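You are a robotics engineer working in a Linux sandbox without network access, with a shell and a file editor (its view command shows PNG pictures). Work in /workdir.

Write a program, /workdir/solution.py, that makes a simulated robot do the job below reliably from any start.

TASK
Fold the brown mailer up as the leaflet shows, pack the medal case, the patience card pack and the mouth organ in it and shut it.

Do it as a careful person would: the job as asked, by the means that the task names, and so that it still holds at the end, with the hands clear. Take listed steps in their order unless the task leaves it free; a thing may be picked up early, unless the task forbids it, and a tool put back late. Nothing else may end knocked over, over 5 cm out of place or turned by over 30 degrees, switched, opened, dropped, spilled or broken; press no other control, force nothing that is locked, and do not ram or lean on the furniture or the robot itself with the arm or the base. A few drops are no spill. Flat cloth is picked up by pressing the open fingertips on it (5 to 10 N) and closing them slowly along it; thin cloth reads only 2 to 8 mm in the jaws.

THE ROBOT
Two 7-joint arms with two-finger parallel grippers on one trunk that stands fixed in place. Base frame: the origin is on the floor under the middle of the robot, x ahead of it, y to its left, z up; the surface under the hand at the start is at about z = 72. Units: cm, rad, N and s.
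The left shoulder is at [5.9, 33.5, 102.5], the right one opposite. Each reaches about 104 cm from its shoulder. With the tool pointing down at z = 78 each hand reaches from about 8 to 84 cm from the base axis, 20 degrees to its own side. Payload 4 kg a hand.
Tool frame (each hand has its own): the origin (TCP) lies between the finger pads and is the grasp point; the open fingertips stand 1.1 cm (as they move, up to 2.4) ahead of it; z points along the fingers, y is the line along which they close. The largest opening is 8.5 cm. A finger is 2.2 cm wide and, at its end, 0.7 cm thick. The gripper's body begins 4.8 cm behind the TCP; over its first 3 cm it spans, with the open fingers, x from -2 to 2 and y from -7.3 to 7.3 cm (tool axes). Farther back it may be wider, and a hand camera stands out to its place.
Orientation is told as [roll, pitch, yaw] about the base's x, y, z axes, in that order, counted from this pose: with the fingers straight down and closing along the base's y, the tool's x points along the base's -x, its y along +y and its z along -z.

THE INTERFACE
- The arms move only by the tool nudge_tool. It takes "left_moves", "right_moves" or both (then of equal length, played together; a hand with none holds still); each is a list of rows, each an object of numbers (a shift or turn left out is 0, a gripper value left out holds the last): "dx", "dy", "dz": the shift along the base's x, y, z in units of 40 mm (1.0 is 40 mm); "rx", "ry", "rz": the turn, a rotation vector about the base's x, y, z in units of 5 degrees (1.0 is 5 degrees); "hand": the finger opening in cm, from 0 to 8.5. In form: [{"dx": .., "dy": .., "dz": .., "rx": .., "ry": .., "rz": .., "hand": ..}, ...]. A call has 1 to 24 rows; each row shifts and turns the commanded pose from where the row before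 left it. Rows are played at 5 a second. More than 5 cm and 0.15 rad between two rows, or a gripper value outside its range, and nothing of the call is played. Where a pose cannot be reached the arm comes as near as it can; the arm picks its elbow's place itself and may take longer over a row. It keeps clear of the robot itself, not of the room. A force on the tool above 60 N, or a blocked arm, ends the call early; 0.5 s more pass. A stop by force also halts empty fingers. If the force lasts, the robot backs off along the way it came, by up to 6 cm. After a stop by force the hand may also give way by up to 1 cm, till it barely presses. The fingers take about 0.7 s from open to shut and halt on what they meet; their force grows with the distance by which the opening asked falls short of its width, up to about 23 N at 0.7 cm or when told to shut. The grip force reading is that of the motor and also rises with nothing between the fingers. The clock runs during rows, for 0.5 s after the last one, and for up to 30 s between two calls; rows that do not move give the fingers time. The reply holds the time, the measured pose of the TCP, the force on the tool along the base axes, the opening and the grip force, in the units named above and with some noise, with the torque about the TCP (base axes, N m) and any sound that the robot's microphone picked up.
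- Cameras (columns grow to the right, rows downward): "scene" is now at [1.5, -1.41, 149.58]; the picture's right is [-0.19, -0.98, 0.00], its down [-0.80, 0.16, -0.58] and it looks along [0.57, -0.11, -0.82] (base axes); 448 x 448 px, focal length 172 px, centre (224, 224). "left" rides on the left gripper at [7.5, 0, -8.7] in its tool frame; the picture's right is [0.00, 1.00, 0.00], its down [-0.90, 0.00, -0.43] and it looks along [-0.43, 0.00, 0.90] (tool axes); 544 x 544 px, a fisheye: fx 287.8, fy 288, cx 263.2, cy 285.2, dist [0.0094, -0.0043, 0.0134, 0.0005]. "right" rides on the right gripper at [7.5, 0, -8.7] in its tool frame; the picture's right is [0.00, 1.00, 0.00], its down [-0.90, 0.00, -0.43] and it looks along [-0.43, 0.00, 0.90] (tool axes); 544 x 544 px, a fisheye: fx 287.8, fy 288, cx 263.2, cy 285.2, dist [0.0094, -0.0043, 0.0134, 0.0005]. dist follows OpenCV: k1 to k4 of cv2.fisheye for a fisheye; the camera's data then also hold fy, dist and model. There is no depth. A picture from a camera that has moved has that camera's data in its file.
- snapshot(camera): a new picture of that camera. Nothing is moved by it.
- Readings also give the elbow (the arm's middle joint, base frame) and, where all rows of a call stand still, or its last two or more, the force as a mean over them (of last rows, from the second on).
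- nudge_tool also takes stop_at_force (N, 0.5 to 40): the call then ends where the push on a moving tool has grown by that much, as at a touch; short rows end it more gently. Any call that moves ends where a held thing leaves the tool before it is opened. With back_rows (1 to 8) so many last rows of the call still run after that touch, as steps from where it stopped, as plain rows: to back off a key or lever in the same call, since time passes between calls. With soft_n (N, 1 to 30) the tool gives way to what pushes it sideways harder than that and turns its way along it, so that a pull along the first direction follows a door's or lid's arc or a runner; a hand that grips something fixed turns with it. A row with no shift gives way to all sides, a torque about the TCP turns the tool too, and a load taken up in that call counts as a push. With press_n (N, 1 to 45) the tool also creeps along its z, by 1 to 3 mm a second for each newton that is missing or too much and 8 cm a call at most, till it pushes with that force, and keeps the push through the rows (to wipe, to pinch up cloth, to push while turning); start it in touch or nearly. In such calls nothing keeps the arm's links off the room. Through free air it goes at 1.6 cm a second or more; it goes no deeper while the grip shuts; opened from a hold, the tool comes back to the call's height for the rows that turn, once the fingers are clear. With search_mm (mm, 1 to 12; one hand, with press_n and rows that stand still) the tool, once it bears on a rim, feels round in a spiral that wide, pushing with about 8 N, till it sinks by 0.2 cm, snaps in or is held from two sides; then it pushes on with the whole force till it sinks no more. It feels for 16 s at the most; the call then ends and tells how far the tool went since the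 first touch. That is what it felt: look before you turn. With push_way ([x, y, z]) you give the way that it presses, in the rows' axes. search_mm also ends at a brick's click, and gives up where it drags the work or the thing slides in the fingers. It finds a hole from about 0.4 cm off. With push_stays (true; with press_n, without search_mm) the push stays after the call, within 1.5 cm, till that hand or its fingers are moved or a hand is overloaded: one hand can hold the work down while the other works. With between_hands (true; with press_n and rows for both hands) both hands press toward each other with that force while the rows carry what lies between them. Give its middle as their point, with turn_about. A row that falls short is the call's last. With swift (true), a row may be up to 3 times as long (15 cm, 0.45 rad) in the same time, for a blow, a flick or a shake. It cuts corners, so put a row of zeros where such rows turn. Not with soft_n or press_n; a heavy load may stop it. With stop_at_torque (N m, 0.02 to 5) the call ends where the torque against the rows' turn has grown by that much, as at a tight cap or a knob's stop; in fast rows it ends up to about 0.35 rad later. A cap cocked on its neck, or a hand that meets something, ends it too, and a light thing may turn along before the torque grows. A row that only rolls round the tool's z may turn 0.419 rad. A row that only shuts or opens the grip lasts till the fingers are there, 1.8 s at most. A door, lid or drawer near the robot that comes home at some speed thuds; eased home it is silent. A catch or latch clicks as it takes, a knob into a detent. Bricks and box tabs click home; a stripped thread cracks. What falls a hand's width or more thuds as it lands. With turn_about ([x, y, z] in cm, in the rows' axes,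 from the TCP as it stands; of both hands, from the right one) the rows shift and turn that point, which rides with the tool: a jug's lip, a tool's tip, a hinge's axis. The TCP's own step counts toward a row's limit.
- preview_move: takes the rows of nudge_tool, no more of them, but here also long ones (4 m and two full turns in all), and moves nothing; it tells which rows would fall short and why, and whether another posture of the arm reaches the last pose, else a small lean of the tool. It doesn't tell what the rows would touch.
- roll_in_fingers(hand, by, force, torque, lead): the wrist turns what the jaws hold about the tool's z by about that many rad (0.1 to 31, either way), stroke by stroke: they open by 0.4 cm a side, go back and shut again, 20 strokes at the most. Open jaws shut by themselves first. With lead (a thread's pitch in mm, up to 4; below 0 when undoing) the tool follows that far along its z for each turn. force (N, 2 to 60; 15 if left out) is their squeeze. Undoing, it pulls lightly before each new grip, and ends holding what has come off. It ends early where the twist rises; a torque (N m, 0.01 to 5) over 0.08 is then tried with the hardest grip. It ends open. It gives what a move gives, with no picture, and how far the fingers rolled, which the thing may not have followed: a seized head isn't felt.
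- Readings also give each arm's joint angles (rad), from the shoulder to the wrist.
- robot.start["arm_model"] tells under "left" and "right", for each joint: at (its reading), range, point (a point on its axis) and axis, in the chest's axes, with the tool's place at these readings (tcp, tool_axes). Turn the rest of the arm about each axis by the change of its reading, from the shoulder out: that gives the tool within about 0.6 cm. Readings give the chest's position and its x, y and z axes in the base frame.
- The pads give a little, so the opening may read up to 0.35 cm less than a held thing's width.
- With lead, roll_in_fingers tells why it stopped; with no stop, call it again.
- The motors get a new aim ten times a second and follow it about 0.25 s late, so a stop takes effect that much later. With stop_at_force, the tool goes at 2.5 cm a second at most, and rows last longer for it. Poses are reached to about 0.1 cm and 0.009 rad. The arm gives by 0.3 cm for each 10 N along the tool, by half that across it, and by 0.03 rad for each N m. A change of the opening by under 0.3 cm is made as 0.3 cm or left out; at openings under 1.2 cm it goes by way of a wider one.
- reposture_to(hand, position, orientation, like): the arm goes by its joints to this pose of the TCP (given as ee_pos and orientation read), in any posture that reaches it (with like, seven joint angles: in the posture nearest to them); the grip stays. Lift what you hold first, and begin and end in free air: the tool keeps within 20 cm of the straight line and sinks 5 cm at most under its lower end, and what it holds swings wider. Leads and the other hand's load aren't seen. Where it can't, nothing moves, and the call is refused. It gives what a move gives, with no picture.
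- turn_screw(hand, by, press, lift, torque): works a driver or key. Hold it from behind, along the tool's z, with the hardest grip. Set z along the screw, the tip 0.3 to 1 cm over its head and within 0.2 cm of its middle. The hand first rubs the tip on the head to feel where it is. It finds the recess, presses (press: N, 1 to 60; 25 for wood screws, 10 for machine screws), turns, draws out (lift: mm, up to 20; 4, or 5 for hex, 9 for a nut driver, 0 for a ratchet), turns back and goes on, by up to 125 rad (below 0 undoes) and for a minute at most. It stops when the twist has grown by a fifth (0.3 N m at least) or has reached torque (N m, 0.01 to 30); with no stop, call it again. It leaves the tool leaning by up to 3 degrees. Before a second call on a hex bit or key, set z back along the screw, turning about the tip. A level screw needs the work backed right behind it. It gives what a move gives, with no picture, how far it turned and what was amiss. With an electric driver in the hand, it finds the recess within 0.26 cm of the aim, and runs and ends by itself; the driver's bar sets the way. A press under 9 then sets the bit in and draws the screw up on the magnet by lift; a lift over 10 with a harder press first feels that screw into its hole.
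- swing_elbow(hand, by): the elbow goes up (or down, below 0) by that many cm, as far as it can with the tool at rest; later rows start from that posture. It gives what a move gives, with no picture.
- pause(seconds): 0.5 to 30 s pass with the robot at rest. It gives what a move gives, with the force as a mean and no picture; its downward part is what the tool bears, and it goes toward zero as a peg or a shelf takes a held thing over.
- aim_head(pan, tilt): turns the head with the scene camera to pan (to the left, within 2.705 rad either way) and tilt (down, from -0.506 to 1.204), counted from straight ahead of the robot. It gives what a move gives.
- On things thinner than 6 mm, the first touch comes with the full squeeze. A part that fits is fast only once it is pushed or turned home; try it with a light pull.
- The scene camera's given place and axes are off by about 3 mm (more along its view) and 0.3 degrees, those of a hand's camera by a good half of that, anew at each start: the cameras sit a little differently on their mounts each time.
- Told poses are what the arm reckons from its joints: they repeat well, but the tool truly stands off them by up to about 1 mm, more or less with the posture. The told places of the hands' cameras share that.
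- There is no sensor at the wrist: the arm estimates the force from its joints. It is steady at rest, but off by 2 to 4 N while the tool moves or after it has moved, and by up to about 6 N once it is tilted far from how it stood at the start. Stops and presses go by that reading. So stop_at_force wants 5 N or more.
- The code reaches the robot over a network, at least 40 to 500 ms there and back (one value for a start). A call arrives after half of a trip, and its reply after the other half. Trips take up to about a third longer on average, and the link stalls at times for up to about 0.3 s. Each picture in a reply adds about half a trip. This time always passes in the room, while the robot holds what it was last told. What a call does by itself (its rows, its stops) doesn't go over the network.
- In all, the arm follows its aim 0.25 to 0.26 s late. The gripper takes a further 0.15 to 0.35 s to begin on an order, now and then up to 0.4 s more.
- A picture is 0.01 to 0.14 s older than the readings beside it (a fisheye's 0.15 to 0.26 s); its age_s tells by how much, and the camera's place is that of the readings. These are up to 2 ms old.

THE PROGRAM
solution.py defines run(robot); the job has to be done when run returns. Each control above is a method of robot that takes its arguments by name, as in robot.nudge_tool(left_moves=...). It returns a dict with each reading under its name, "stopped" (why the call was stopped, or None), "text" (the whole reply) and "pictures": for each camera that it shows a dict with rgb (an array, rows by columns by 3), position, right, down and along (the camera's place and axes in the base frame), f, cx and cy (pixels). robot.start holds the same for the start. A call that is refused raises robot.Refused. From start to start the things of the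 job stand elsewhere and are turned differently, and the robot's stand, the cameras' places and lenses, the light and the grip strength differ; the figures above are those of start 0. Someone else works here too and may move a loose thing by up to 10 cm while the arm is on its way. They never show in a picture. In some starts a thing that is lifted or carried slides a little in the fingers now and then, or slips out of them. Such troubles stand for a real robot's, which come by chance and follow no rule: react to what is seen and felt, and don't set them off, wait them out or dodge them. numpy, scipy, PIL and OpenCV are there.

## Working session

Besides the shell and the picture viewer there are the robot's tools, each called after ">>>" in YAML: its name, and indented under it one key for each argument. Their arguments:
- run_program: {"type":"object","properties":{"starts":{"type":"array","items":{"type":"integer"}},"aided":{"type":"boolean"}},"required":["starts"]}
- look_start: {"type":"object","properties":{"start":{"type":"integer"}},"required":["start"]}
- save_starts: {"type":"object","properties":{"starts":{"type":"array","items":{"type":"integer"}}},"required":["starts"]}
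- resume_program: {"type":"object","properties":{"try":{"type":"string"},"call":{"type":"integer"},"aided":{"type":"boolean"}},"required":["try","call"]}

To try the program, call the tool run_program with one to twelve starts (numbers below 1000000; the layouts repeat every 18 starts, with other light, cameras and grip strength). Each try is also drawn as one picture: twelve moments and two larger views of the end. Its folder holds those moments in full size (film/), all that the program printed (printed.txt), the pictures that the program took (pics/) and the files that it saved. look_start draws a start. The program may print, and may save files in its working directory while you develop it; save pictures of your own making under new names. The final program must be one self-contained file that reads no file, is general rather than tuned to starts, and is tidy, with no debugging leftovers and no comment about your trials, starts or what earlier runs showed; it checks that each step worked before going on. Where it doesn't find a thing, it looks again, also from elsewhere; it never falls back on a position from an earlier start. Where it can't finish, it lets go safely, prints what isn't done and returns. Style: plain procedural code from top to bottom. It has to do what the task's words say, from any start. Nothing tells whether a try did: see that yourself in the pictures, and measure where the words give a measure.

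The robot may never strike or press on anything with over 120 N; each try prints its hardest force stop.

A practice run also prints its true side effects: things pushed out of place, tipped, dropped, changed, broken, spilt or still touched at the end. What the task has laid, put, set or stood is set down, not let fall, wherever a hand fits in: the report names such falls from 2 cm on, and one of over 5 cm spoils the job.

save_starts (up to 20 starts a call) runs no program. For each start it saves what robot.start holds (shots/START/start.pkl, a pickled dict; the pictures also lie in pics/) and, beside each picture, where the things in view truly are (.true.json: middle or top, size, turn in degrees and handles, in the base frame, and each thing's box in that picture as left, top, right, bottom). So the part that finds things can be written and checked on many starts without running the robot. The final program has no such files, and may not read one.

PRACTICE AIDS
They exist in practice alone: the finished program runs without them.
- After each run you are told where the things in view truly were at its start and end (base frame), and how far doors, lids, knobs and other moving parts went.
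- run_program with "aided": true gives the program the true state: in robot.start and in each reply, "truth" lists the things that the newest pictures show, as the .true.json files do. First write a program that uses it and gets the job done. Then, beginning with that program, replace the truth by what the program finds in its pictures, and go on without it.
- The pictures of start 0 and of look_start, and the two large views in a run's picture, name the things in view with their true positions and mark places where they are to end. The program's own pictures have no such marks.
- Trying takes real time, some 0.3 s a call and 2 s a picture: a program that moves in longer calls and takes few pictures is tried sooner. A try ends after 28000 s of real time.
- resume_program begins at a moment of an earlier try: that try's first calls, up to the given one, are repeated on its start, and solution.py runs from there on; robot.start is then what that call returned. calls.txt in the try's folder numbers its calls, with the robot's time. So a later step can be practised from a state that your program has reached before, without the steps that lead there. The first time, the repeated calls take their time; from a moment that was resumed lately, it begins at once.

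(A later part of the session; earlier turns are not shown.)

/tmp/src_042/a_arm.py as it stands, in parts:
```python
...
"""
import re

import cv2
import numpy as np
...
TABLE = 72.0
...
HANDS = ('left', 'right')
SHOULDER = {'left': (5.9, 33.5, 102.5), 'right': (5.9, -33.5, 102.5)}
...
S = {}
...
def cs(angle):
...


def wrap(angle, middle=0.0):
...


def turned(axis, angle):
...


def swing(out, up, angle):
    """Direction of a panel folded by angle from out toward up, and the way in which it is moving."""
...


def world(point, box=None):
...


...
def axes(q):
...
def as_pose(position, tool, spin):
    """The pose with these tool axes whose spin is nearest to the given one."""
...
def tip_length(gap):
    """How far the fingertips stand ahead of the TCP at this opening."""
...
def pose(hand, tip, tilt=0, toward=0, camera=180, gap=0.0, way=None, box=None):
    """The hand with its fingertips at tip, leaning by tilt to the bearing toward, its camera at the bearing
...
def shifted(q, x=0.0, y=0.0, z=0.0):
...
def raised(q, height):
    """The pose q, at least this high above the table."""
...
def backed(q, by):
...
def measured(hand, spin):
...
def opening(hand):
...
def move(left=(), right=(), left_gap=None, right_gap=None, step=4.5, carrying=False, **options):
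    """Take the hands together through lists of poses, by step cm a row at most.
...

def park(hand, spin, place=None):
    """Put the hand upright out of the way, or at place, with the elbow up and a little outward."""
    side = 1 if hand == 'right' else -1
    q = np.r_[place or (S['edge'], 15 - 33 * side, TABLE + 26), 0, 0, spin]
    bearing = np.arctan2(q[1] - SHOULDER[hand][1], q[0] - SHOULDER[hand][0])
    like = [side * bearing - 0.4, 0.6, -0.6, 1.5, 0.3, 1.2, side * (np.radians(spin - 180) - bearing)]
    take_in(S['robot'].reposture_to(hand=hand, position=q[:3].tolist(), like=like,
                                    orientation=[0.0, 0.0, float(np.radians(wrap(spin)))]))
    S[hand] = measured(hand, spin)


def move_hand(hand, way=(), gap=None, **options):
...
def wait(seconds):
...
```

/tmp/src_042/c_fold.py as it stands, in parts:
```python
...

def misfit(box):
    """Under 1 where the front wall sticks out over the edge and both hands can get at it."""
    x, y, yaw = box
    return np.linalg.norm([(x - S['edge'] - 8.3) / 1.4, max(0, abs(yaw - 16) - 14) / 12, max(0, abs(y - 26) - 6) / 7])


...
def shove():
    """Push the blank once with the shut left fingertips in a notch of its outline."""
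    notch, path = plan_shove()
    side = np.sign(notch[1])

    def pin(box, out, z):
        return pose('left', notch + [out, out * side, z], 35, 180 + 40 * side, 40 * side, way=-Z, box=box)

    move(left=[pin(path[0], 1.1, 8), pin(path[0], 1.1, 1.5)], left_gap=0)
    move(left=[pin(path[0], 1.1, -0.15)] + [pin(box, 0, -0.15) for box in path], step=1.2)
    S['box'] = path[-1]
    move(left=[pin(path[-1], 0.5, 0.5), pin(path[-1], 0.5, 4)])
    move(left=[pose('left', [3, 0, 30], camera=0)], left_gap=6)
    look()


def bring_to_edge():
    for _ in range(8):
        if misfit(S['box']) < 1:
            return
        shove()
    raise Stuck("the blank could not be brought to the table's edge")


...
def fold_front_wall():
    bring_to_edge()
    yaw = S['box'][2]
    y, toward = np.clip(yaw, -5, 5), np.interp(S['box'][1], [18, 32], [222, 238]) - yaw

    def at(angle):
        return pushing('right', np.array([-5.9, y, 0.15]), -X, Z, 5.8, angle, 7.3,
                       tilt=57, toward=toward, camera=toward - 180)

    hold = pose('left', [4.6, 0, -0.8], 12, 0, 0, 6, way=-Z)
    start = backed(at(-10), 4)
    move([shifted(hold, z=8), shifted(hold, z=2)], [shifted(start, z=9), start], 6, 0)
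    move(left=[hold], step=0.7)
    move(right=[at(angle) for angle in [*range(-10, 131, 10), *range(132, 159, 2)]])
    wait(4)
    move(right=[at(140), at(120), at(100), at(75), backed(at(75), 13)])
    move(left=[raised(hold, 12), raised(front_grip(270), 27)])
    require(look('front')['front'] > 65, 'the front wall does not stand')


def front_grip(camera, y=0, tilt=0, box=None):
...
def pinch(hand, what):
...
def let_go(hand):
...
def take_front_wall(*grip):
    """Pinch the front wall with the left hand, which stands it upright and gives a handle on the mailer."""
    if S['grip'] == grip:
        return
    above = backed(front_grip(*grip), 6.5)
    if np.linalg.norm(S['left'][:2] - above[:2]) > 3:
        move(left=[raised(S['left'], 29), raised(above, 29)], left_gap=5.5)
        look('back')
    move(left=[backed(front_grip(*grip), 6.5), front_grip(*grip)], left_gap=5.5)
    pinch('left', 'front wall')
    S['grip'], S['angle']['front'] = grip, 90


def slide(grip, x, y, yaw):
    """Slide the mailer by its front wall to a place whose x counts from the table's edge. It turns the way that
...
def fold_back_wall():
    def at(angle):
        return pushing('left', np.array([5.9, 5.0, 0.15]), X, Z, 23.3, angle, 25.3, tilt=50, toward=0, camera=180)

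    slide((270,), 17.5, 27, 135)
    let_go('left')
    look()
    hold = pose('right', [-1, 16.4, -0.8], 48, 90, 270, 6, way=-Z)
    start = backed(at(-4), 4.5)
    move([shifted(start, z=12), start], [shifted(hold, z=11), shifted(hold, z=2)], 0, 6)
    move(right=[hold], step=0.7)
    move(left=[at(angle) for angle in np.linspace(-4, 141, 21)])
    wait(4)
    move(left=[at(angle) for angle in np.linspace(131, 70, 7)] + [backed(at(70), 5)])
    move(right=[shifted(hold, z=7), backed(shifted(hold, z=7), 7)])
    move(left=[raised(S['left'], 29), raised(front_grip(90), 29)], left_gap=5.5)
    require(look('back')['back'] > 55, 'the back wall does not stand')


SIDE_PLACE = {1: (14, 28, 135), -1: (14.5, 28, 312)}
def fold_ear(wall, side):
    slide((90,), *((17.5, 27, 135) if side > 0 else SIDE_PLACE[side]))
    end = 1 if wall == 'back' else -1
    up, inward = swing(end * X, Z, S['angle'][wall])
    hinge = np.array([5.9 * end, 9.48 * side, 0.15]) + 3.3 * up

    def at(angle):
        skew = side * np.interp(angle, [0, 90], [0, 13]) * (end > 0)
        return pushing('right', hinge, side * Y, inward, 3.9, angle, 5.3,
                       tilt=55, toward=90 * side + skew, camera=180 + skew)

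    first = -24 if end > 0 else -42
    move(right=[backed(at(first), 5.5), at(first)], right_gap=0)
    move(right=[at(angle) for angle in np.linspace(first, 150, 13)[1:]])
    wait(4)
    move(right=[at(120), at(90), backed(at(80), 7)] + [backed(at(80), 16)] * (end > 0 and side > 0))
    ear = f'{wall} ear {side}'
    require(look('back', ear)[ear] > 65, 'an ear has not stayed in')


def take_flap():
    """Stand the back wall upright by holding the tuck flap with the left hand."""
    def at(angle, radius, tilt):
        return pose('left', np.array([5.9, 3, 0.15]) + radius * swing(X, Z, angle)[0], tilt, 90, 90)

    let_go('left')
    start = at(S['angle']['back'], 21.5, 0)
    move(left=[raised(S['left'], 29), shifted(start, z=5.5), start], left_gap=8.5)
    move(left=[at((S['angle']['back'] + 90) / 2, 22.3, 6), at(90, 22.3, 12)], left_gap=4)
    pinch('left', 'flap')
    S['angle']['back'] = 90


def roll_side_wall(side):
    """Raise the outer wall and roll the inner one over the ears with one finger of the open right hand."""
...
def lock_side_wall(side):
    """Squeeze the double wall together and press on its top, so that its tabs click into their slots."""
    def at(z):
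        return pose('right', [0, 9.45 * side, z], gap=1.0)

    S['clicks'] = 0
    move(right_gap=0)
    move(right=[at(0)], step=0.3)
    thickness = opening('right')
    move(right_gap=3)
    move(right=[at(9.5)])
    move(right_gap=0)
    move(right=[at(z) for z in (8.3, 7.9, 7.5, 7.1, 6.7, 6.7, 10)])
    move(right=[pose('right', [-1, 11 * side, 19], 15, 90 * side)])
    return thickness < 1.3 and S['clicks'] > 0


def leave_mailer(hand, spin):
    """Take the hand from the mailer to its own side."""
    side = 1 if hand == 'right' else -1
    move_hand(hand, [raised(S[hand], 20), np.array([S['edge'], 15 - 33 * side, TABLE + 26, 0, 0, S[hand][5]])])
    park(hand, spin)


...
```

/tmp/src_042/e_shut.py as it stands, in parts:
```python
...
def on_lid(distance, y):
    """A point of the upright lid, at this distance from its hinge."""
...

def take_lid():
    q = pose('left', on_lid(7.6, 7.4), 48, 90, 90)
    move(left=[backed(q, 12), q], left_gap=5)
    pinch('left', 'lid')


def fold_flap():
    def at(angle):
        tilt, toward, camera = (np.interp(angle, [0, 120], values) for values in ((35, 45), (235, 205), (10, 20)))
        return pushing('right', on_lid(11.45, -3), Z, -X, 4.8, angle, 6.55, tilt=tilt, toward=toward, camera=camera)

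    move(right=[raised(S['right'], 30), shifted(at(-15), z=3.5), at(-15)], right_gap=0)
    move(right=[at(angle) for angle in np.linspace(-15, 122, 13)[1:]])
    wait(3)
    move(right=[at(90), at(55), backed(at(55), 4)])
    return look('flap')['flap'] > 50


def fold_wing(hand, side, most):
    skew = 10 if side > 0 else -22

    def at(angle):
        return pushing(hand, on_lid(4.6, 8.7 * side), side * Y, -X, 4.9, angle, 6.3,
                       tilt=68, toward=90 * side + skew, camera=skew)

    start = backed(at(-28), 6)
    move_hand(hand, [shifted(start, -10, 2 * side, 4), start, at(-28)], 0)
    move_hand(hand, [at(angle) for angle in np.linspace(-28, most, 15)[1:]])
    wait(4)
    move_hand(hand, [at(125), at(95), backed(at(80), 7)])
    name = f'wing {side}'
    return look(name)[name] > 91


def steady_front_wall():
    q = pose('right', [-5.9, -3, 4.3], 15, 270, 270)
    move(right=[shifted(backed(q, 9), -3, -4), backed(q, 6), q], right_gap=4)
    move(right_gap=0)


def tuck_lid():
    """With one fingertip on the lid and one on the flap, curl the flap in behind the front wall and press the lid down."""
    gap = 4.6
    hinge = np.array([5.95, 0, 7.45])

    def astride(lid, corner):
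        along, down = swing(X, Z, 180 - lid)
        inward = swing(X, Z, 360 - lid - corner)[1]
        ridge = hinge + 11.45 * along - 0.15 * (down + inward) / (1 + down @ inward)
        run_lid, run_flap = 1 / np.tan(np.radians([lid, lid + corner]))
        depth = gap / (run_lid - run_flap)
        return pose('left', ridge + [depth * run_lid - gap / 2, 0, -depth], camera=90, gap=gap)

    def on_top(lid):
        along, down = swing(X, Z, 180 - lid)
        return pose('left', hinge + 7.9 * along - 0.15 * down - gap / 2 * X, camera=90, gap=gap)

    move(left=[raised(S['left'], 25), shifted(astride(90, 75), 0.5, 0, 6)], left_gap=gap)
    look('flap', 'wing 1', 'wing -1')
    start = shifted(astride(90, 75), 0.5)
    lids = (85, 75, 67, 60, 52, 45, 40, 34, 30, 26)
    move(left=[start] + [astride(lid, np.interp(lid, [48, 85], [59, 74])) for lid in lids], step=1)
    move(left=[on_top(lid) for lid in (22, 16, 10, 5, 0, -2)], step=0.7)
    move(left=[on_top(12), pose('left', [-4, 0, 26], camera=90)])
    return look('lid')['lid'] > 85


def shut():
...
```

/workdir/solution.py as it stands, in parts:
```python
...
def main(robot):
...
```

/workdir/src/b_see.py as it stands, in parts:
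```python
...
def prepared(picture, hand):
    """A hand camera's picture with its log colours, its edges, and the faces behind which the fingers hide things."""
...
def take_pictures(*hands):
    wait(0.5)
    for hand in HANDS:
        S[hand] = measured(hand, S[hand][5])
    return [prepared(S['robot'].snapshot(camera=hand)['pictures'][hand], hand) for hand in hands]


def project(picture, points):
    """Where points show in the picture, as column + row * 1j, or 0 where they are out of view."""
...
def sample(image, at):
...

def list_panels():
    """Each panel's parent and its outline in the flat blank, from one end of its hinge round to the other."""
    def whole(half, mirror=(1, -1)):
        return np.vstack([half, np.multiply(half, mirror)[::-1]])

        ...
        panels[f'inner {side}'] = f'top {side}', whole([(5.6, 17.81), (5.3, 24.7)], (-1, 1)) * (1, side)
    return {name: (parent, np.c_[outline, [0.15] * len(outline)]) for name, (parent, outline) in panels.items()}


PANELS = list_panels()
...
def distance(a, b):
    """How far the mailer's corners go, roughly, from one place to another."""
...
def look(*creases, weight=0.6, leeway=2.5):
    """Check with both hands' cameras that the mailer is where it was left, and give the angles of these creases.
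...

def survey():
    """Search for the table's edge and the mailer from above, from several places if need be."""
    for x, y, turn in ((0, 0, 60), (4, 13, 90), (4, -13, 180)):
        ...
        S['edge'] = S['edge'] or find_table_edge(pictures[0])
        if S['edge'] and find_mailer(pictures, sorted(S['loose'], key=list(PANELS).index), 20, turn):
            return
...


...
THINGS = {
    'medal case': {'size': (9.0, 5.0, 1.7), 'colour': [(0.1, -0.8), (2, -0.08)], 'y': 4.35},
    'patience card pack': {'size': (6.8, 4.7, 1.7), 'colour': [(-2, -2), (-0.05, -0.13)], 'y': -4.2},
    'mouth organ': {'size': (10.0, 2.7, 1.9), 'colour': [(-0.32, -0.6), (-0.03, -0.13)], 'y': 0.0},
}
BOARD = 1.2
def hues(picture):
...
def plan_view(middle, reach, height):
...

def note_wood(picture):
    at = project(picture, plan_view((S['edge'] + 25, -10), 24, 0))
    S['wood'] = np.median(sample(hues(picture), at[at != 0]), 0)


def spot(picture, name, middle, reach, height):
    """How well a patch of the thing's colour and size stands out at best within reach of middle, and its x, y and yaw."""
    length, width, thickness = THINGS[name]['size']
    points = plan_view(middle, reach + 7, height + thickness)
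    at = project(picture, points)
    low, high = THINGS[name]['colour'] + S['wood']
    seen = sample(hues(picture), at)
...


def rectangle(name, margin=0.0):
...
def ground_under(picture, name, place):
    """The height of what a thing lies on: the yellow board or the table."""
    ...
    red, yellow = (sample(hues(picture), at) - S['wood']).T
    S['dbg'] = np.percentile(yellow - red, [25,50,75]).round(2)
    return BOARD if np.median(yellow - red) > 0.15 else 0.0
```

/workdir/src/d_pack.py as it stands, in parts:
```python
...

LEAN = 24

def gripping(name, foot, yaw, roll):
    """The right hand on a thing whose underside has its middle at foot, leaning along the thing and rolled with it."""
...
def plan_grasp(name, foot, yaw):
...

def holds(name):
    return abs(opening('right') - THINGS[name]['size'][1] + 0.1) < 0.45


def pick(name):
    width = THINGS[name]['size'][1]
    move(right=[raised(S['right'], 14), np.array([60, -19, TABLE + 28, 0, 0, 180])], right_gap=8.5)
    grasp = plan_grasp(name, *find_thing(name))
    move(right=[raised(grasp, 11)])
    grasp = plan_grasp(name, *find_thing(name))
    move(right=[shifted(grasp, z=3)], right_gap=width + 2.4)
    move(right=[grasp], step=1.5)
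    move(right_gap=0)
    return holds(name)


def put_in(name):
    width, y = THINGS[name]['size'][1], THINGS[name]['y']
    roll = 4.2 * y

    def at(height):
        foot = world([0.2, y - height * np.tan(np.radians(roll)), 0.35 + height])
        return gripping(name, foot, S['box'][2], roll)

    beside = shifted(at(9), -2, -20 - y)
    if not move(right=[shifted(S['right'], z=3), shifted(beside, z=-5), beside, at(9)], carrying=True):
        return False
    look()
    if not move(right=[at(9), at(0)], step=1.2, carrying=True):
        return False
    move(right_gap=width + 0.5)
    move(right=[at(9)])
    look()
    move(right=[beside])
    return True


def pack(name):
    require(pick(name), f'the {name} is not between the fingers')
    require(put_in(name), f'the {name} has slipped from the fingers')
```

```bash
cd /workdir; python3 - <<'E'
import re
s=open('src/b_see.py').read()
s=s.replace("""    S['dbg'] = np.percentile(yellow - red, [25,50,75]).round(2)
    return BOARD if np.median(yellow - red) > 0.15 else 0.0
""","""    return BOARD if np.percentile(yellow - red, 65) > 0.11 else 0.0


def see_thing(name, near, reach):
    \"\"\"The middle of a thing's underside and its yaw, if the right camera sees it within reach of the place near.\"\"\"
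    picture, = take_pictures('right')
    S['wood'] = S['wood'] or wood_hues(picture)
    score, patch = spot(picture, name, near, reach)
    match, place, ground = max((fit_thing(picture, name, guess, [ground_under(picture, name, guess)])
                                for guess in [near, patch][:1 + (score > 0.45)]), key=lambda option: option[0])
    if match > 0.25:
        return np.r_[place[:2], TABLE + ground], place[2]
""")
s=s.replace('''def note_wood(picture):
    at = project(picture, plan_view((S['edge'] + 25, -10), 24, 0))
    S['wood'] = np.median(sample(hues(picture), at[at != 0]), 0)
''','''def wood_hues(picture):
    at = project(picture, plan_view((S['edge'] + 25, -10), 24, 0))
    return tuple(np.median(sample(hues(picture), at[at != 0]), 0))
''')
s=s.replace("def spot(picture, name, middle, reach, height):","def spot(picture, name, middle, reach):").replace("plan_view(middle, reach + 7, height + thickness)","plan_view(middle, reach + 7, BOARD + thickness)").replace("THINGS[name]['colour'] + S['wood']","np.add(THINGS[name]['colour'], S['wood'])")
s=s.replace("""    return [prepared(S['robot'].snapshot(camera=hand)['pictures'][hand], hand) for hand in hands]
""","""    S['pictures'] = {hand: prepared(S['robot'].snapshot(camera=hand)['pictures'][hand], hand) for hand in hands}
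    return list(S['pictures'].values())
""")
a=s.index("def list_panels():"); b=s.index("    return {name: (parent, np.c_")
s=s[:a]+'''def sided(name, side):
    return ('left ' if side > 0 else 'right ') + name


def list_panels():
    """Each panel's parent and its outline in the flat blank, from one end of its hinge round to the other."""
    def whole(half, mirror=(1, -1)):
        return np.vstack([half, np.multiply(half, mirror)[::-1]])

    wall = whole([(5.9, 9.48), (13.2, 9.48)])
    ear = np.array([(6.3, 9.48), (6.3, 14.8), (11.5, 14.8), (12.8, 12.3), (13.0, 9.48)])
    wing = np.array([(13.3, 8.7), (14.8, 11.8), (17, 15), (21.3, 15), (23.5, 8.7)])
    strips = {'outer wall': [(5.9, 9.82), (5.9, 17.12)], 'wall top': [(5.6, 17.12), (5.6, 17.81)],
              'inner wall': [(5.6, 17.81), (5.3, 24.7)]}
    panels = {'bottom': (None, whole([(-5.9, 9.82), (5.9, 9.82)])),
              'front wall': ('bottom', wall * (-1, 1)),
              'back wall': ('bottom', wall),
              'lid': ('back wall', whole([(13.2, 8.7), (24.65, 8.7)])),
              'flap': ('lid', whole([(24.65, 8.2), (29, 8.2), (30.5, 7.5), (31.2, 6)]))}
    for side in (1, -1):
        panels[sided('front ear', side)] = 'front wall', ear * (-1, side)
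        panels[sided('back ear', side)] = 'back wall', ear * (1, side)
        panels[sided('wing', side)] = 'lid', wing * (1, side)
        parent = 'bottom'
        for strip, half in strips.items():
            panels[sided(strip, side)] = parent, whole(half, (-1, 1)) * (1, side)
            parent = sided(strip, side)
'''+s[b:]
s=s.replace("def survey():","""def check_crease(crease, usual, least, *loose):
    S['angle'][crease] = usual
    require(look(*loose, crease)[crease] > least, f'the {crease} has not stayed folded')


def survey(creases=()):""").replace("sorted(S['loose'], key=list(PANELS).index)","creases")
open('src/b_see.py','w').write(s)

s=open('src/c_fold.py').read()
def rep(a,b,n=1):
    global s
    assert s.count(a)>=1,a
    s=s.replace(a,b)
rep('''def misfit(box):
    """Under 1 where the front wall sticks out over the edge and both hands can get at it."""
    x, y, yaw = box
    return np.linalg.norm([(x - S['edge'] - 8.3) / 1.4, max(0, abs(yaw - 16) - 14) / 12, max(0, abs(y - 26) - 6) / 7])
''','''def front_bearing(box):
    """The bearing, in the mailer's frame, from which the right hand can reach under the front wall."""
    return np.interp(box[1], [18, 32], [222, 238]) - box[2]


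def misfit(box):
    """Under 1 where the front wall sticks out over the edge and both hands can get at it."""
    x, y, yaw = box
    return np.linalg.norm([(x - S['edge'] - 8.3) / 1.4, max(0, abs(y - 26) - 6) / 7,
                           max(0, yaw - 30) / 12, max(0, front_bearing(box) - 222) / 8])
''')
rep('''    move(left=[pose('left', [3, 0, 30], camera=0)], left_gap=6)
    look()
''','''    survey()
''')
rep('''    bring_to_edge()
    yaw = S['box'][2]
    y, toward = np.clip(yaw, -5, 5), np.interp(S['box'][1], [18, 32], [222, 238]) - yaw
''','''    if S['angle']['front wall'] > 60:
        return
    bring_to_edge()
    y, toward = np.clip(S['box'][2], -5, 5), front_bearing(S['box'])
''')
rep("require(look('front')['front'] > 65, 'the front wall does not stand')","check_crease('front wall', 85, 60)")
rep('''    above = backed(front_grip(*grip), 6.5)
    if np.linalg.norm(S['left'][:2] - above[:2]) > 3:
        move(left=[raised(S['left'], 29), raised(above, 29)], left_gap=5.5)
        look('back')
''','''    above = backed(front_grip(*grip), 6.5)
    if np.linalg.norm(S['left'][:2] - above[:2]) > 3:
        move(left=[raised(S['left'], 29), raised(above, 29)], left_gap=5.5)
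        look()
''')
rep("S['angle']['front'] = grip, 90","S['angle']['front wall'] = grip, 90")
rep('''    slide((270,), 17.5, 27, 135)
    let_go('left')
    look()
''','''    if S['angle']['back wall'] > 50:
        return
    slide((270,), 17.5, 27, 135)
    let_go('left')
    look('front wall')
''')
rep("require(look('back')['back'] > 55, 'the back wall does not stand')","check_crease('back wall', 72, 50)")
rep("S['angle'][wall])","S['angle'][wall + ' wall'])")
rep('''    ear = f'{wall} ear {side}'
    require(look('back', ear)[ear] > 65, 'an ear has not stayed in')
''','''    check_crease(sided(wall + ' ear', side), 85, 62, 'back wall')
''')
rep("S['angle']['back']","S['angle']['back wall']")
rep('''    pinch('left', 'flap')
    S['angle']['back wall'] = 90
''','''    pinch('left', 'flap')
    S['grip'], S['angle']['back wall'] = 'flap', 88
''')
rep('''    S['clicks'] = 0
    move(right_gap=0)''','''    move(right_gap=0)''')
rep("    return thickness < 1.3 and S['clicks'] > 0\n","    require(thickness < 1.3 and S['clicks'] > 0, 'a side wall has not clicked home')\n")
a=s.index("def leave_mailer")
s=s[:a]+'''def leave_mailer(hand, spin, height=20):
    """Take the hand from the mailer to its own side."""
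    aside = np.array([S['edge'], 48 if hand == 'left' else -18, TABLE + max(height, 26), 0, 0, S[hand][5]])
    move_hand(hand, [raised(S[hand], height), aside])
    park(hand, spin, (*aside[:2], TABLE + 26))


def fold_side_wall(side):
    slide((270, -3, 10) if side > 0 else (90,), *SIDE_PLACE[side])
    if side < 0:
        take_flap()
    look()
    if S['angle'][sided('inner wall', side)] < 75:
        S['clicks'] = 0
        roll_side_wall(side)
    lock_side_wall(side)
    for panel, angle in (('front ear', 90), ('back ear', 90), ('outer wall', 90), ('wall top', 81), ('inner wall', 99)):
        S['angle'][sided(panel, side)] = angle
    check_crease(sided('outer wall', side), 90, 78)
    leave_mailer('right', 135 if side < 0 else 180)
    if side < 0:
        let_go('left')


def stand_for_packing():
    """Stand the mailer near the table's edge with its front to the robot, unless it stands so already."""
    if distance(S['box'], (S['edge'] + 9, 20, 0)) > 2.5:
        slide((270, -3, 10), 9, 20, 0)
        let_go('left')
        move(left=[raised(S['left'], 24)])
        look()
        leave_mailer('left', 180)
'''
open('src/c_fold.py','w').write(s)

s=open('src/a_arm.py').read()
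rep('''def park(hand, spin, place=None):
    """Put the hand upright out of the way, or at place, with the elbow up and a little outward."""
    side = 1 if hand == 'right' else -1
    q = np.r_[place or (S['edge'], 15 - 33 * side, TABLE + 26), 0, 0, spin]
    bearing = np.arctan2(q[1] - SHOULDER[hand][1], q[0] - SHOULDER[hand][0])
''','''def park(hand, spin, place):
    """Put the hand upright at place, with the elbow up and a little outward."""
    side = 1 if hand == 'right' else -1
    bearing = np.arctan2(place[1] - SHOULDER[hand][1], place[0] - SHOULDER[hand][0])
''')
rep("position=q[:3].tolist()","position=[float(v) for v in place]")
open('src/a_arm.py','w').write(s)

s=open('src/d_pack.py').read()
a=s.index("def holds(name)")
s=s[:a]+'''def holds(name):
    return abs(opening('right') - THINGS[name]['size'][1] + 0.1) < 0.45


def in_mailer(points):
    return (points - world(0 * Z)) @ turned(Z, S['box'][2])


def find_thing(name):
    """Search the table for a thing from several places, and look at it again from close by."""
    for x, y in ((20, -19), (32, -8), (12, -36), (14, -4)):
        view = np.array([S['edge'] + x, y, TABLE + 28, 0, 0, 180])
        move(right=[raised(S['right'], 14), view], right_gap=8.5)
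        found = see_thing(name, view[:3] + 5 * X, 36)
        if found and (np.abs(in_mailer(found[0])[:2]) < (6, 10)).all():
            return None
        if found:
            move(right=[raised(plan_grasp(name, *found), 11)])
            found = see_thing(name, np.r_[found[0][:2], found[1]], 13)
        if found:
            return found


def pick(name, foot, yaw):
    grasp = plan_grasp(name, foot, yaw)
    move(right=[shifted(grasp, z=3)], right_gap=THINGS[name]['size'][1] + 2.4)
    require(move(right=[grasp], step=1.5, stop_at_force=12), f'the fingers do not get round the {name}')
    move(right_gap=0)
    require(holds(name), f'the {name} is not between the fingers')
    S['held'] = name, grasp


def carry(way, **options):
    """Carry the held thing. False where it is lost on the way."""
    move(right=way, carrying=True, **options)
    if not holds(S['held'][0]):
        S['held'] = None
    return bool(S['held'])


def release():
    move(right_gap=THINGS[S['held'][0]]['size'][1] + 0.5)
    S['held'] = None


def over_slot(name, height):
    """The right hand with a thing this high over its place in the mailer, rolled so as to clear the side wall."""
    y = THINGS[name]['y']
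    foot = world([0.2, y - height * np.tan(np.radians(ROLL * y)), 0.35 + height])
    return gripping(name, foot, S['box'][2], ROLL * y)


def beside_mailer(name):
    return shifted(over_slot(name, 9), -2, -20 - THINGS[name]['y'])


def slid_in_fingers(name):
    """How far the held thing has slid along its length, beyond what the camera may mistake."""
    y, width = THINGS[name]['y'], THINGS[name]['size'][1]
    place = np.r_[world([0.2, y - 9 * np.tan(np.radians(ROLL * y)), 0])[:2], S['box'][2]]
    heights = 9.35 + width / 2 * abs(cs(ROLL * y)[1]) + np.array([0.3, -0.1, -0.5, -0.9])
    match, seen, _ = fit_thing(S['pictures']['right'], name, place, heights, ROLL * y, reach=2.9, turn=3)
    slid = (seen - place)[:2] @ cs(place[2])
    require(match > 0.15 and abs(slid) < 1.6, f'the {name} has shifted in the fingers')
    return slid - np.clip(slid, -0.2, 0.2)


def put_in(name):
    beside = beside_mailer(name)
    require(carry([shifted(S['right'], z=3), shifted(beside, z=-5), beside]), f'the {name} has slipped from the fingers')
    look(weight=0)
    if not carry([over_slot(name, 9)]):
        return
    look()
    if not carry([over_slot(name, 9)]):
        return
    slid = slid_in_fingers(name)
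    entry, floor = (shifted(over_slot(name, height), -slid) for height in (9, 0))
    if carry([entry, floor], step=1.2, stop_at_force=12):
        require(S['right'][2] < floor[2] + 3, f'the {name} does not go in')
        release()
        move(right=[entry])


def draw_to_slot(name, place, height):
    """Draw a thing that lies askew in the mailer to its place, with the fingertips on its top."""
    def on_top(x, y, turn, z):
        q = gripping(name, world([x, y, height + z + 1.5]), S['box'][2] + turn, 0)
        return as_pose(q[:3] - (tip_length(1.5) - tip_length(width)) * axes(q)[:, 2], axes(q), q[5])

    width = THINGS[name]['size'][1]
    x, y, _ = in_mailer(np.r_[place[:2], TABLE])
    turn = np.clip(wrap(2 * (place[2] - S['box'][2])) / 2, -15, 15)
    move(right=[on_top(x, y, turn, 8), on_top(x, y, turn, 1)], right_gap=1.5)
    move(right=[on_top(x, y, turn, -0.3), on_top(0.3, np.clip(y, -4.3, 4.3), 0, -0.3)], step=0.5, stop_at_force=25)
    move(right=[shifted(S['right'], z=2), over_slot(name, 9)])


def check_inside(name):
    """See that a thing lies in the mailer and leaves room for the flap and the wings."""
    for _ in range(3):
        move(right=[over_slot(name, 9)], right_gap=THINGS[name]['size'][1] + 2)
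        look()
        slot = np.r_[world([0.2, THINGS[name]['y'], 0])[:2], S['box'][2]]
        match, place, height = fit_thing(S['pictures']['right'], name, slot, [0.3])
        if match < 0.22:
            match, place, height = fit_thing(S['pictures']['right'], name, S['box'], [0.3, 2.0], reach=8, turn=90)
        corners = in_mailer(world(rectangle(name), place))
        require(match > 0.19 and (np.abs(corners[:, :2]) < (6.5, 9.7)).all(), f'the {name} is not seen in the mailer')
        if corners[:, 0].min() > -5.4 and np.abs(corners[:, 1]).max() < 8:
            break
        draw_to_slot(name, place, height)
    move(right=[beside_mailer(name)])


def pack(name):
    stand_for_packing()
    found = find_thing(name)
    if found:
        pick(name, *found)
        put_in(name)
    else:
        move(right=[beside_mailer(name)])
    check_inside(name)
'''
rep("LEAN = 24","LEAN, ROLL = 24, 4.2")
open('src/d_pack.py','w').write(s)

s=open('src/e_shut.py').read()
rep('''def take_lid():
    q = pose('left', on_lid(7.6, 7.4), 48, 90, 90)
    move(left=[backed(q, 12), q], left_gap=5)
    pinch('left', 'lid')
''','''def take_lid():
    def at(short):
        return backed(pose('left', on_lid(7.6, 7.4), 48, 90, 90), short)

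    if S['grip'] != 'lid':
        stand_for_packing()
        move(left=[at(12)], left_gap=5)
        look()
        move(left=[at(12), at(0)])
        pinch('left', 'lid')
        S['grip'] = 'lid'
''')
rep("    move(right=[raised(S['right'], 30), shifted(at(-15)","    take_lid()\n    move(right=[raised(S['right'], 30), shifted(at(-15)")
rep("return look('flap')['flap'] > 50","check_crease('flap', 68, 45)")
rep('''    name = f'wing {side}'
    return look(name)[name] > 91


def steady_front_wall():
    q = pose('right', [-5.9, -3, 4.3], 15, 270, 270)
    move(right=[shifted(backed(q, 9), -3, -4), backed(q, 6), q], right_gap=4)
    move(right_gap=0)
''','''    check_crease(sided('wing', side), 96, 78)


def fold_right_wing():
    take_lid()
    fold_wing('right', -1, 170)
    S['grip'] = None
    move(left_gap=5)
    move(left=[backed(S['left'], 12)])


def fold_left_wing():
    stand_for_packing()
    hold = pose('right', [-5.9, -3, 4.3], 15, 270, 270)
    move(right=[shifted(backed(hold, 9), -3, -4), backed(hold, 6), hold], right_gap=4)
    pinch('right', 'front wall')
    S['grip'] = 'front wall'
    fold_wing('left', 1, 168)
    S['grip'] = None
    move(right_gap=3)
    move(right=[backed(hold, 4.5), shifted(backed(hold, 4.5), -5, -5, 2)])
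    leave_mailer('right', 90)
''')
a=s.index("    move(left=[raised(S['left'], 25)")
s=s[:a]+'''    if S['angle']['lid'] > 80:
        return
    stand_for_packing()
    look(weight=0.3)
    first = 90 - S['angle']['lid']
    start = shifted(astride(first, 75), 0.5)
    move(left=[raised(S['left'], 25), shifted(start, *6 * swing(X, Z, 180 - first)[0])], left_gap=gap)
    move(left=[start] + [astride(lid, np.interp(lid, [48, 85], [59, 74])) for lid in np.linspace(first - 5, 26, 10)], step=1)
    pressed = move(left=[on_top(lid) for lid in (22, 16, 10, 5, 0, -2)], step=0.7, stop_at_force=20)
    move(left=[shifted(S['left'], z=2), pose('left', [-4, 0, 26], camera=90)])
    require(pressed, 'the lid does not go down')
    wait(3)
    S['angle']['flap'] = 90
    check_crease('lid', 90, 80)
'''
open('src/e_shut.py','w').write(s)
open('src/f_run.py','w').write('''

# ---------------------------------------------------------------- the job

def begin(robot):
    S.update(robot=robot, reply=robot.start, angle=dict.fromkeys(PANELS, 0), box=np.array([57.0, 22, 0]),
             edge=None, wood=None, grip=None, held=None, clicks=0)
    for hand, sign in zip(HANDS, (-1, 1)):
        S[hand] = measured(hand, 180 + sign * np.degrees(robot.start[hand + '_joint angles'][6]))


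def find_blank():
    park('right', 235, (40, -18, TABLE + 26))
    park('left', 180, (*S['box'][:2], TABLE + 32))
    survey()


def free_hands():
    """Set down what is held, let go of the mailer, and take both hands out of the way."""
    if S['held']:
        name, grasp = S['held']
        way = [raised(S['right'], 12), beside_mailer(name)] if S['right'][1] > beside_mailer(name)[1] + 1 else []
        if carry(way + [shifted(grasp, z=4)]) and carry([shifted(grasp, z=-0.2)], step=1.2, stop_at_force=10):
            release()
    S['grip'] = None
    for hand in HANDS[::-1]:
        if 0.15 < opening(hand) < 1.5:
            move_hand(hand, gap=3)
        if S[hand][2] < TABLE + 25:
            move_hand(hand, [backed(S[hand], 7)], stop_at_force=25)
    leave_mailer('right', 180, 29)
    leave_mailer('left', 180, 29)


def attempt(step, arguments, creases):
    """Do a step. Where it fails, free the hands, look at the mailer and these creases afresh, and try again."""
    for _ in range(3):
        try:
            return step(*arguments)
        except (Stuck, S['robot'].Refused) as trouble:
            print(f'Trying again: {trouble}.')
        free_hands()
        survey(creases)
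        leave_mailer('left', 180, 29)
    step(*arguments)


def list_steps():
    """What is to be done, by which function with which arguments, and the creases that may move in it."""
    steps = [('finding the blank', find_blank, (), ()),
             ('the front wall', fold_front_wall, (), ('front wall',)),
             ('the back wall', fold_back_wall, (), ('back wall', 'front wall'))]
    for side in (1, -1):
        for wall in ('front', 'back'):
            ear = sided(wall + ' ear', side)
            steps.append((f'the {ear}', fold_ear, (wall, side), ('back wall', ear)))
    for side in (-1, 1):
        creases = 'back wall', sided('outer wall', side), sided('wall top', side), sided('inner wall', side)
        steps.append((f"the {sided('side wall', side)}", fold_side_wall, (side,), creases))
    steps += [(f'packing the {name}', pack, (name,), ()) for name in THINGS]
    return steps + [('the flap', fold_flap, (), ('flap',)),
                    ('the right wing', fold_right_wing, (), ('right wing',)),
                    ('the left wing', fold_left_wing, (), ('left wing',)),
                    ('shutting the lid', tuck_lid, (), ('lid', 'flap'))]


def run(robot):
    begin(robot)
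    steps = list_steps()
    try:
        while steps:
            attempt(*steps[0][1:])
            del steps[0]
        print('The mailer is folded, packed and shut.')
    except (Stuck, robot.Refused) as trouble:
        print(f"Stopped: {trouble}. Not done: {', '.join(step[0] for step in steps)}.")
        with suppress(Stuck, robot.Refused):
            free_hands()
''')
s=open('src/a_arm.py').read()
rep("import re\n","import re\nfrom contextlib import suppress\n")
open('src/a_arm.py','w').write(s)
E
cat > src/z_dev.py <<'E'


# ---- dev
import json, sys, traceback, time
def print(*a):
    with open('log.txt', 'a') as f: f.write(' '.join(str(x) for x in a) + '\n')
def status(tag=''):
    r = S['reply']; s = f"{tag:10s} t={r['time']:.0f}"
    for h in HANDS:
        e = measured(h, S[h][5]) - S[h]
        s += f" |{h[0]} e{np.round(e[:3], 1).tolist()} F{np.round(r[h + '_force']).astype(int).tolist()} g{r[h + '_finger_gap']:.1f}"
    print(s.replace(', ', ',').replace('-0.0', '0').replace('0.0', '0'))
TR = {}; TA = {}; PICS = []
def absorb(r):
    for t in r.get('truth', []):
        TR[t['name']] = t
        if 'now' in t: TA[t['name'].replace('brown mailer ', '').replace('tuck ', '').replace('lid wing', 'wing')] = t['now']
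def true_box():
    m = TR['brown mailer']; return np.array([*m['centre'][:2], wrap(m['yaw'] + 90, S['box'][2])])
def short(n): return ''.join(w[0] for w in n.split()).upper()
class Spy:
    def __init__(s, r): s.r = r
    def __getattr__(s, k): return getattr(s.r, k)
    def snapshot(s, camera):
        r = s.r.snapshot(camera=camera); absorb(r); PICS.append(camera); return r
def caller(depth=2):
    f = sys._getframe(depth)
    while f.f_code.co_name in ('look', 'check_crease', 'survey', 'move_hand', 'move', 'carry', 'wait', 'take_pictures', '<lambda>'): f = f.f_back
    return f.f_code.co_name
def record(tag, guess):
    with open('looks.jsonl', 'a') as f: f.write(json.dumps(dict(tag=tag, cams=PICS[:], time=S['reply']['time'], guess=list(guess), box=list(true_box()), angle=TA, belief=S['angle'], things={n: TR.get(n) for n in THINGS}, gaps=[opening(h) for h in HANDS]), default=float) + '\n')
    PICS.clear()
def off(b):
    t = true_box(); e = turned(Z, -t[2]) @ np.r_[(b - t)[:2], 0]; return f'{e[0]:.1f},{e[1]:.1f},{wrap(b[2] - t[2]):.0f}'.replace('-0.0', '0').replace('0.0', '0')
_fit_mailer = fit_mailer; MATCH = []
def fit_mailer(*a, **k):
    r = _fit_mailer(*a, **k); MATCH.append(r[0]); return r
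_find_mailer = find_mailer
def find_mailer(pictures, creases, *a):
    g = S['box']; MATCH.clear(); ok = _find_mailer(pictures, creases, *a); tag = caller(); record(tag, g)
    print(f"  [{tag}] {S['reply']['time']:.0f}s {np.round(true_box(), 1).tolist()} was {off(g)} saw {off(S['box'])} m", *[f'{m:.2f}'[1:] for m in MATCH], *[f"{short(n)}={TA.get(n, 0):.0f}>{S['angle'][n]}" for n in creases], '' if ok else 'UNSEEN')
    return ok
_fit_thing = fit_thing
def fit_thing(picture, name, *a, **k):
    m, p, z = _fit_thing(picture, name, *a, **k); t = TR.get(name); tag = sys._getframe(1).f_code.co_name
    if PICS: record(name, S['box'])
    if t and m > 0.2 or tag != '<genexpr>':
        line = f"   {tag[:5]} {name[:5]} {t['centre']} {t['yaw']} tilt {t['tilt']} m{m:.2f} off {p[0] - t['centre'][0]:.1f},{p[1] - t['centre'][1]:.1f},{wrap(2 * (p[2] - t['yaw'])) / 2:.0f} z{z:.1f}"
        if S.get('line', '')[:45] != line[:45]: print(line)
        S['line'] = line
    return m, p, z
_take_in = take_in
def take_in(r):
    _take_in(r)
    notes = [l[:130] for l in r['text'].split('\n') if not l.startswith(('time:', 'left_', 'right_', 'chest', 'head pan', 'left joints allow', 'right joints allow', 'stops so far'))]
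    if notes and ('left the tool' not in notes[0] or S['held']): print('NOTE', caller(), notes)
    if max(np.linalg.norm(r[h + '_force']) for h in HANDS) > 33: status(f'BIG {caller()}')
_require = require
def require(ok, trouble):
    if not ok: status('FAILED ' + trouble)
    _require(ok, trouble)
_run = run
def run(robot):
    absorb(robot.start)
    try: main(Spy(robot))
    except Exception: print(traceback.format_exc()[-900:])
    print('edge', S['edge'], 'cpu', round(time.process_time()))
E
./mk <<'E'
_run(robot)
E
python3 -m pyflakes solution.py 2>/dev/null | head; cat dev/dry.py
```

```text
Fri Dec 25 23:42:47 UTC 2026
import sys; sys.path.insert(0, '/workdir/dev')
import numpy as np, pickle, builtins, model, cv2
from scipy.spatial.transform import Rotation as Rot
R0 = np.diag([-1.0, 1.0, -1.0])
def subtree(n): return [n] + [k for c, v in model.PAN.items() if v[0] == n for k in subtree(c)]
class Fake:
    """kinematic stand-in: integrates rows, reports clearances, reach and time"""
    def __init__(s, G, start=13, lim=0.6):
        s.G = G; s.start = pickle.load(open(f'/workdir/shots/{start}/start.pkl', 'rb')); s.t = 0; s.lim = lim
        s.p = {h: np.array(s.start[h + '_ee_pos']) for h in ('left', 'right')}; s.R = {h: R0.copy() for h in s.p}; s.g = {h: 8.5 for h in s.p}
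        s.ang = {}; s.rest = {}; s.active = None; s.n = 0; s.pics = []; s.on = True; s.check = True
    def mark(s, name=None, **ang):
        if s.active: s.ang[s.active] = s.rest.get(s.active, 0)
        s.active = name; s.ang.update(ang); s.rest.update(ang)
    def reply(s):
        r = dict(s.start); r['time'] = s.t
        for h in s.p: r[h + '_ee_pos'] = list(s.p[h]); r[h + '_orientation'] = list(Rot.from_matrix(s.R[h] @ R0).as_euler('xyz')); r[h + '_finger_gap'] = s.g[h]
        r['text'] = 'time:'; return r
    def snapshot(s, camera): s.t += 0.2; return {}
    def pause(s, seconds): s.t += seconds + 0.2; s.pics.append(model.draw(s.clouds(), s.ang)); return s.reply()
    def clouds(s):
        x, y, yaw = s.G['S']['box']; B = Rot.from_euler('z', yaw, degrees=True).as_matrix()
        return [model.cloud(B.T @ (s.p[h] - [x, y, 72]), B.T @ s.R[h], s.g[h]) for h in s.p]
    def nudge_tool(s, left_moves=None, right_moves=None, **kw):
        mv = {h: m for h, m in (('left', left_moves), ('right', right_moves)) if m}; n = len(next(iter(mv.values()))); s.n += 1
        worst = {}; reach = {h: [] for h in mv}; lead = set()
        def note(k, d, i):
            if d < worst.get(k, (9,))[0]: worst[k] = (round(float(d), 2), i)
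        for i in range(n):
            for h, m in mv.items():
                w = m[i]; d = np.array([w['dx'], w['dy'], w['dz']]) * 4; v = np.radians([w['rx'], w['ry'], w['rz']]) * 5
                assert np.linalg.norm(d) <= 5 and np.linalg.norm(v) <= 0.15, (d, v)
                s.p[h] = s.p[h] + d; s.R[h] = Rot.from_rotvec(v).as_matrix() @ s.R[h]
                if 'hand' in w: s.g[h] += np.clip(w['hand'] - s.g[h], -2.4, 2.4) if i < n - 1 else w['hand'] - s.g[h]
                reach[h].append(np.linalg.norm(s.p[h] - 30.95 * s.R[h][:, 2] - [5.9, 33.5 if h == 'left' else -33.5, 102.5]))
            if not s.check: continue
            C = s.clouds(); skip = []
            if s.active:
                par, H, u, _ = model.PAN[s.active]; Rp, tp = model.frames(s.ang)[par]; best = s.rest.get(s.active, 0); u = np.array(u, float)
                for (P, lab), h in zip(C, s.p):
                    if h not in mv: continue
                    Q = (P - tp) @ Rp - [H[0], H[1], .15]; a = Q[:, :2] @ u; r = np.hypot(a, Q[:, 2]); th = np.degrees(np.arctan2(Q[:, 2], a) + np.arcsin(np.minimum(.15 / r, 1)))
                    flat = Q[:, :2] - np.outer(a - r, u) + H
                    ins = np.any([model.poly_dist(flat, model.PAN[k][3]) == 0 for k in subtree(s.active)], 0) & (th < 175)
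                    if ins.any() and th[ins].max() > best: best = th[ins].max(); lead.add(lab[ins][th[ins].argmax()])
                s.ang[s.active] = best; s.rest[s.active] = max(s.rest.get(s.active, 0), 0.66 * (min(best, 140) - 15)); skip = subtree(s.active); note('angle', -best, i)
            for (P, lab), h in zip(C, s.p):
                for (pn, part), d in model.clearances(P, lab, s.ang, s.lim).items():
                    if part in ('pad', 'finger') and (pn in skip and h in mv or s.ang.get(pn, 0) == 0 and pn in ('base', 'outerL', 'outerR')): continue
                    note(f'{h[0]}:{pn}/{part}', d, i)
                x, y, yaw = s.G['S']['box']; W = P @ Rot.from_euler('z', yaw, degrees=True).as_matrix().T + [x, y, 0]
                m = (W[:, 0] > 39) & (W[:, 2] < 0.8) & ~np.isin(lab, ('pad', 'finger')) | (W[:, 0] > 38.5) & (W[:, 0] < 41) & (W[:, 2] < 0.3)
                if m.any(): note(f'{h[0]}:table/{lab[m][W[m, 2].argmin()]}', W[m, 2].min(), i)
            if np.linalg.norm(s.p['left'] - s.p['right']) < 45:
                d, a, b = model.hands_gap(*C)
                if d < 2.0: note(f'hands {a}/{b}', d, i)
        s.t += n * 0.2 + 0.75
        if s.on: builtins.print(f'{s.n:3d} t={s.t:.0f} n={n}', ' '.join(f'{h[0]}:{min(v):.0f}-{max(v):.0f}' + ('!' if max(v) > 71 or min(v) < 27 else '') for h, v in reach.items()), ' '.join(f'{k}={v[0]}@{v[1]}' for k, v in worst.items()), ','.join(lead))
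        return s.reply()
def load(*files):
    G = {}; exec(''.join(open('/workdir/' + f).read() for f in files), G)
    F = Fake(G); G['mark'] = F.mark; G['check'] = lambda on: setattr(F, 'check', on)
    G['print'] = lambda *a: None; G['truth'] = lambda *a, **k: None
    G['begin'](F); return G, F
```

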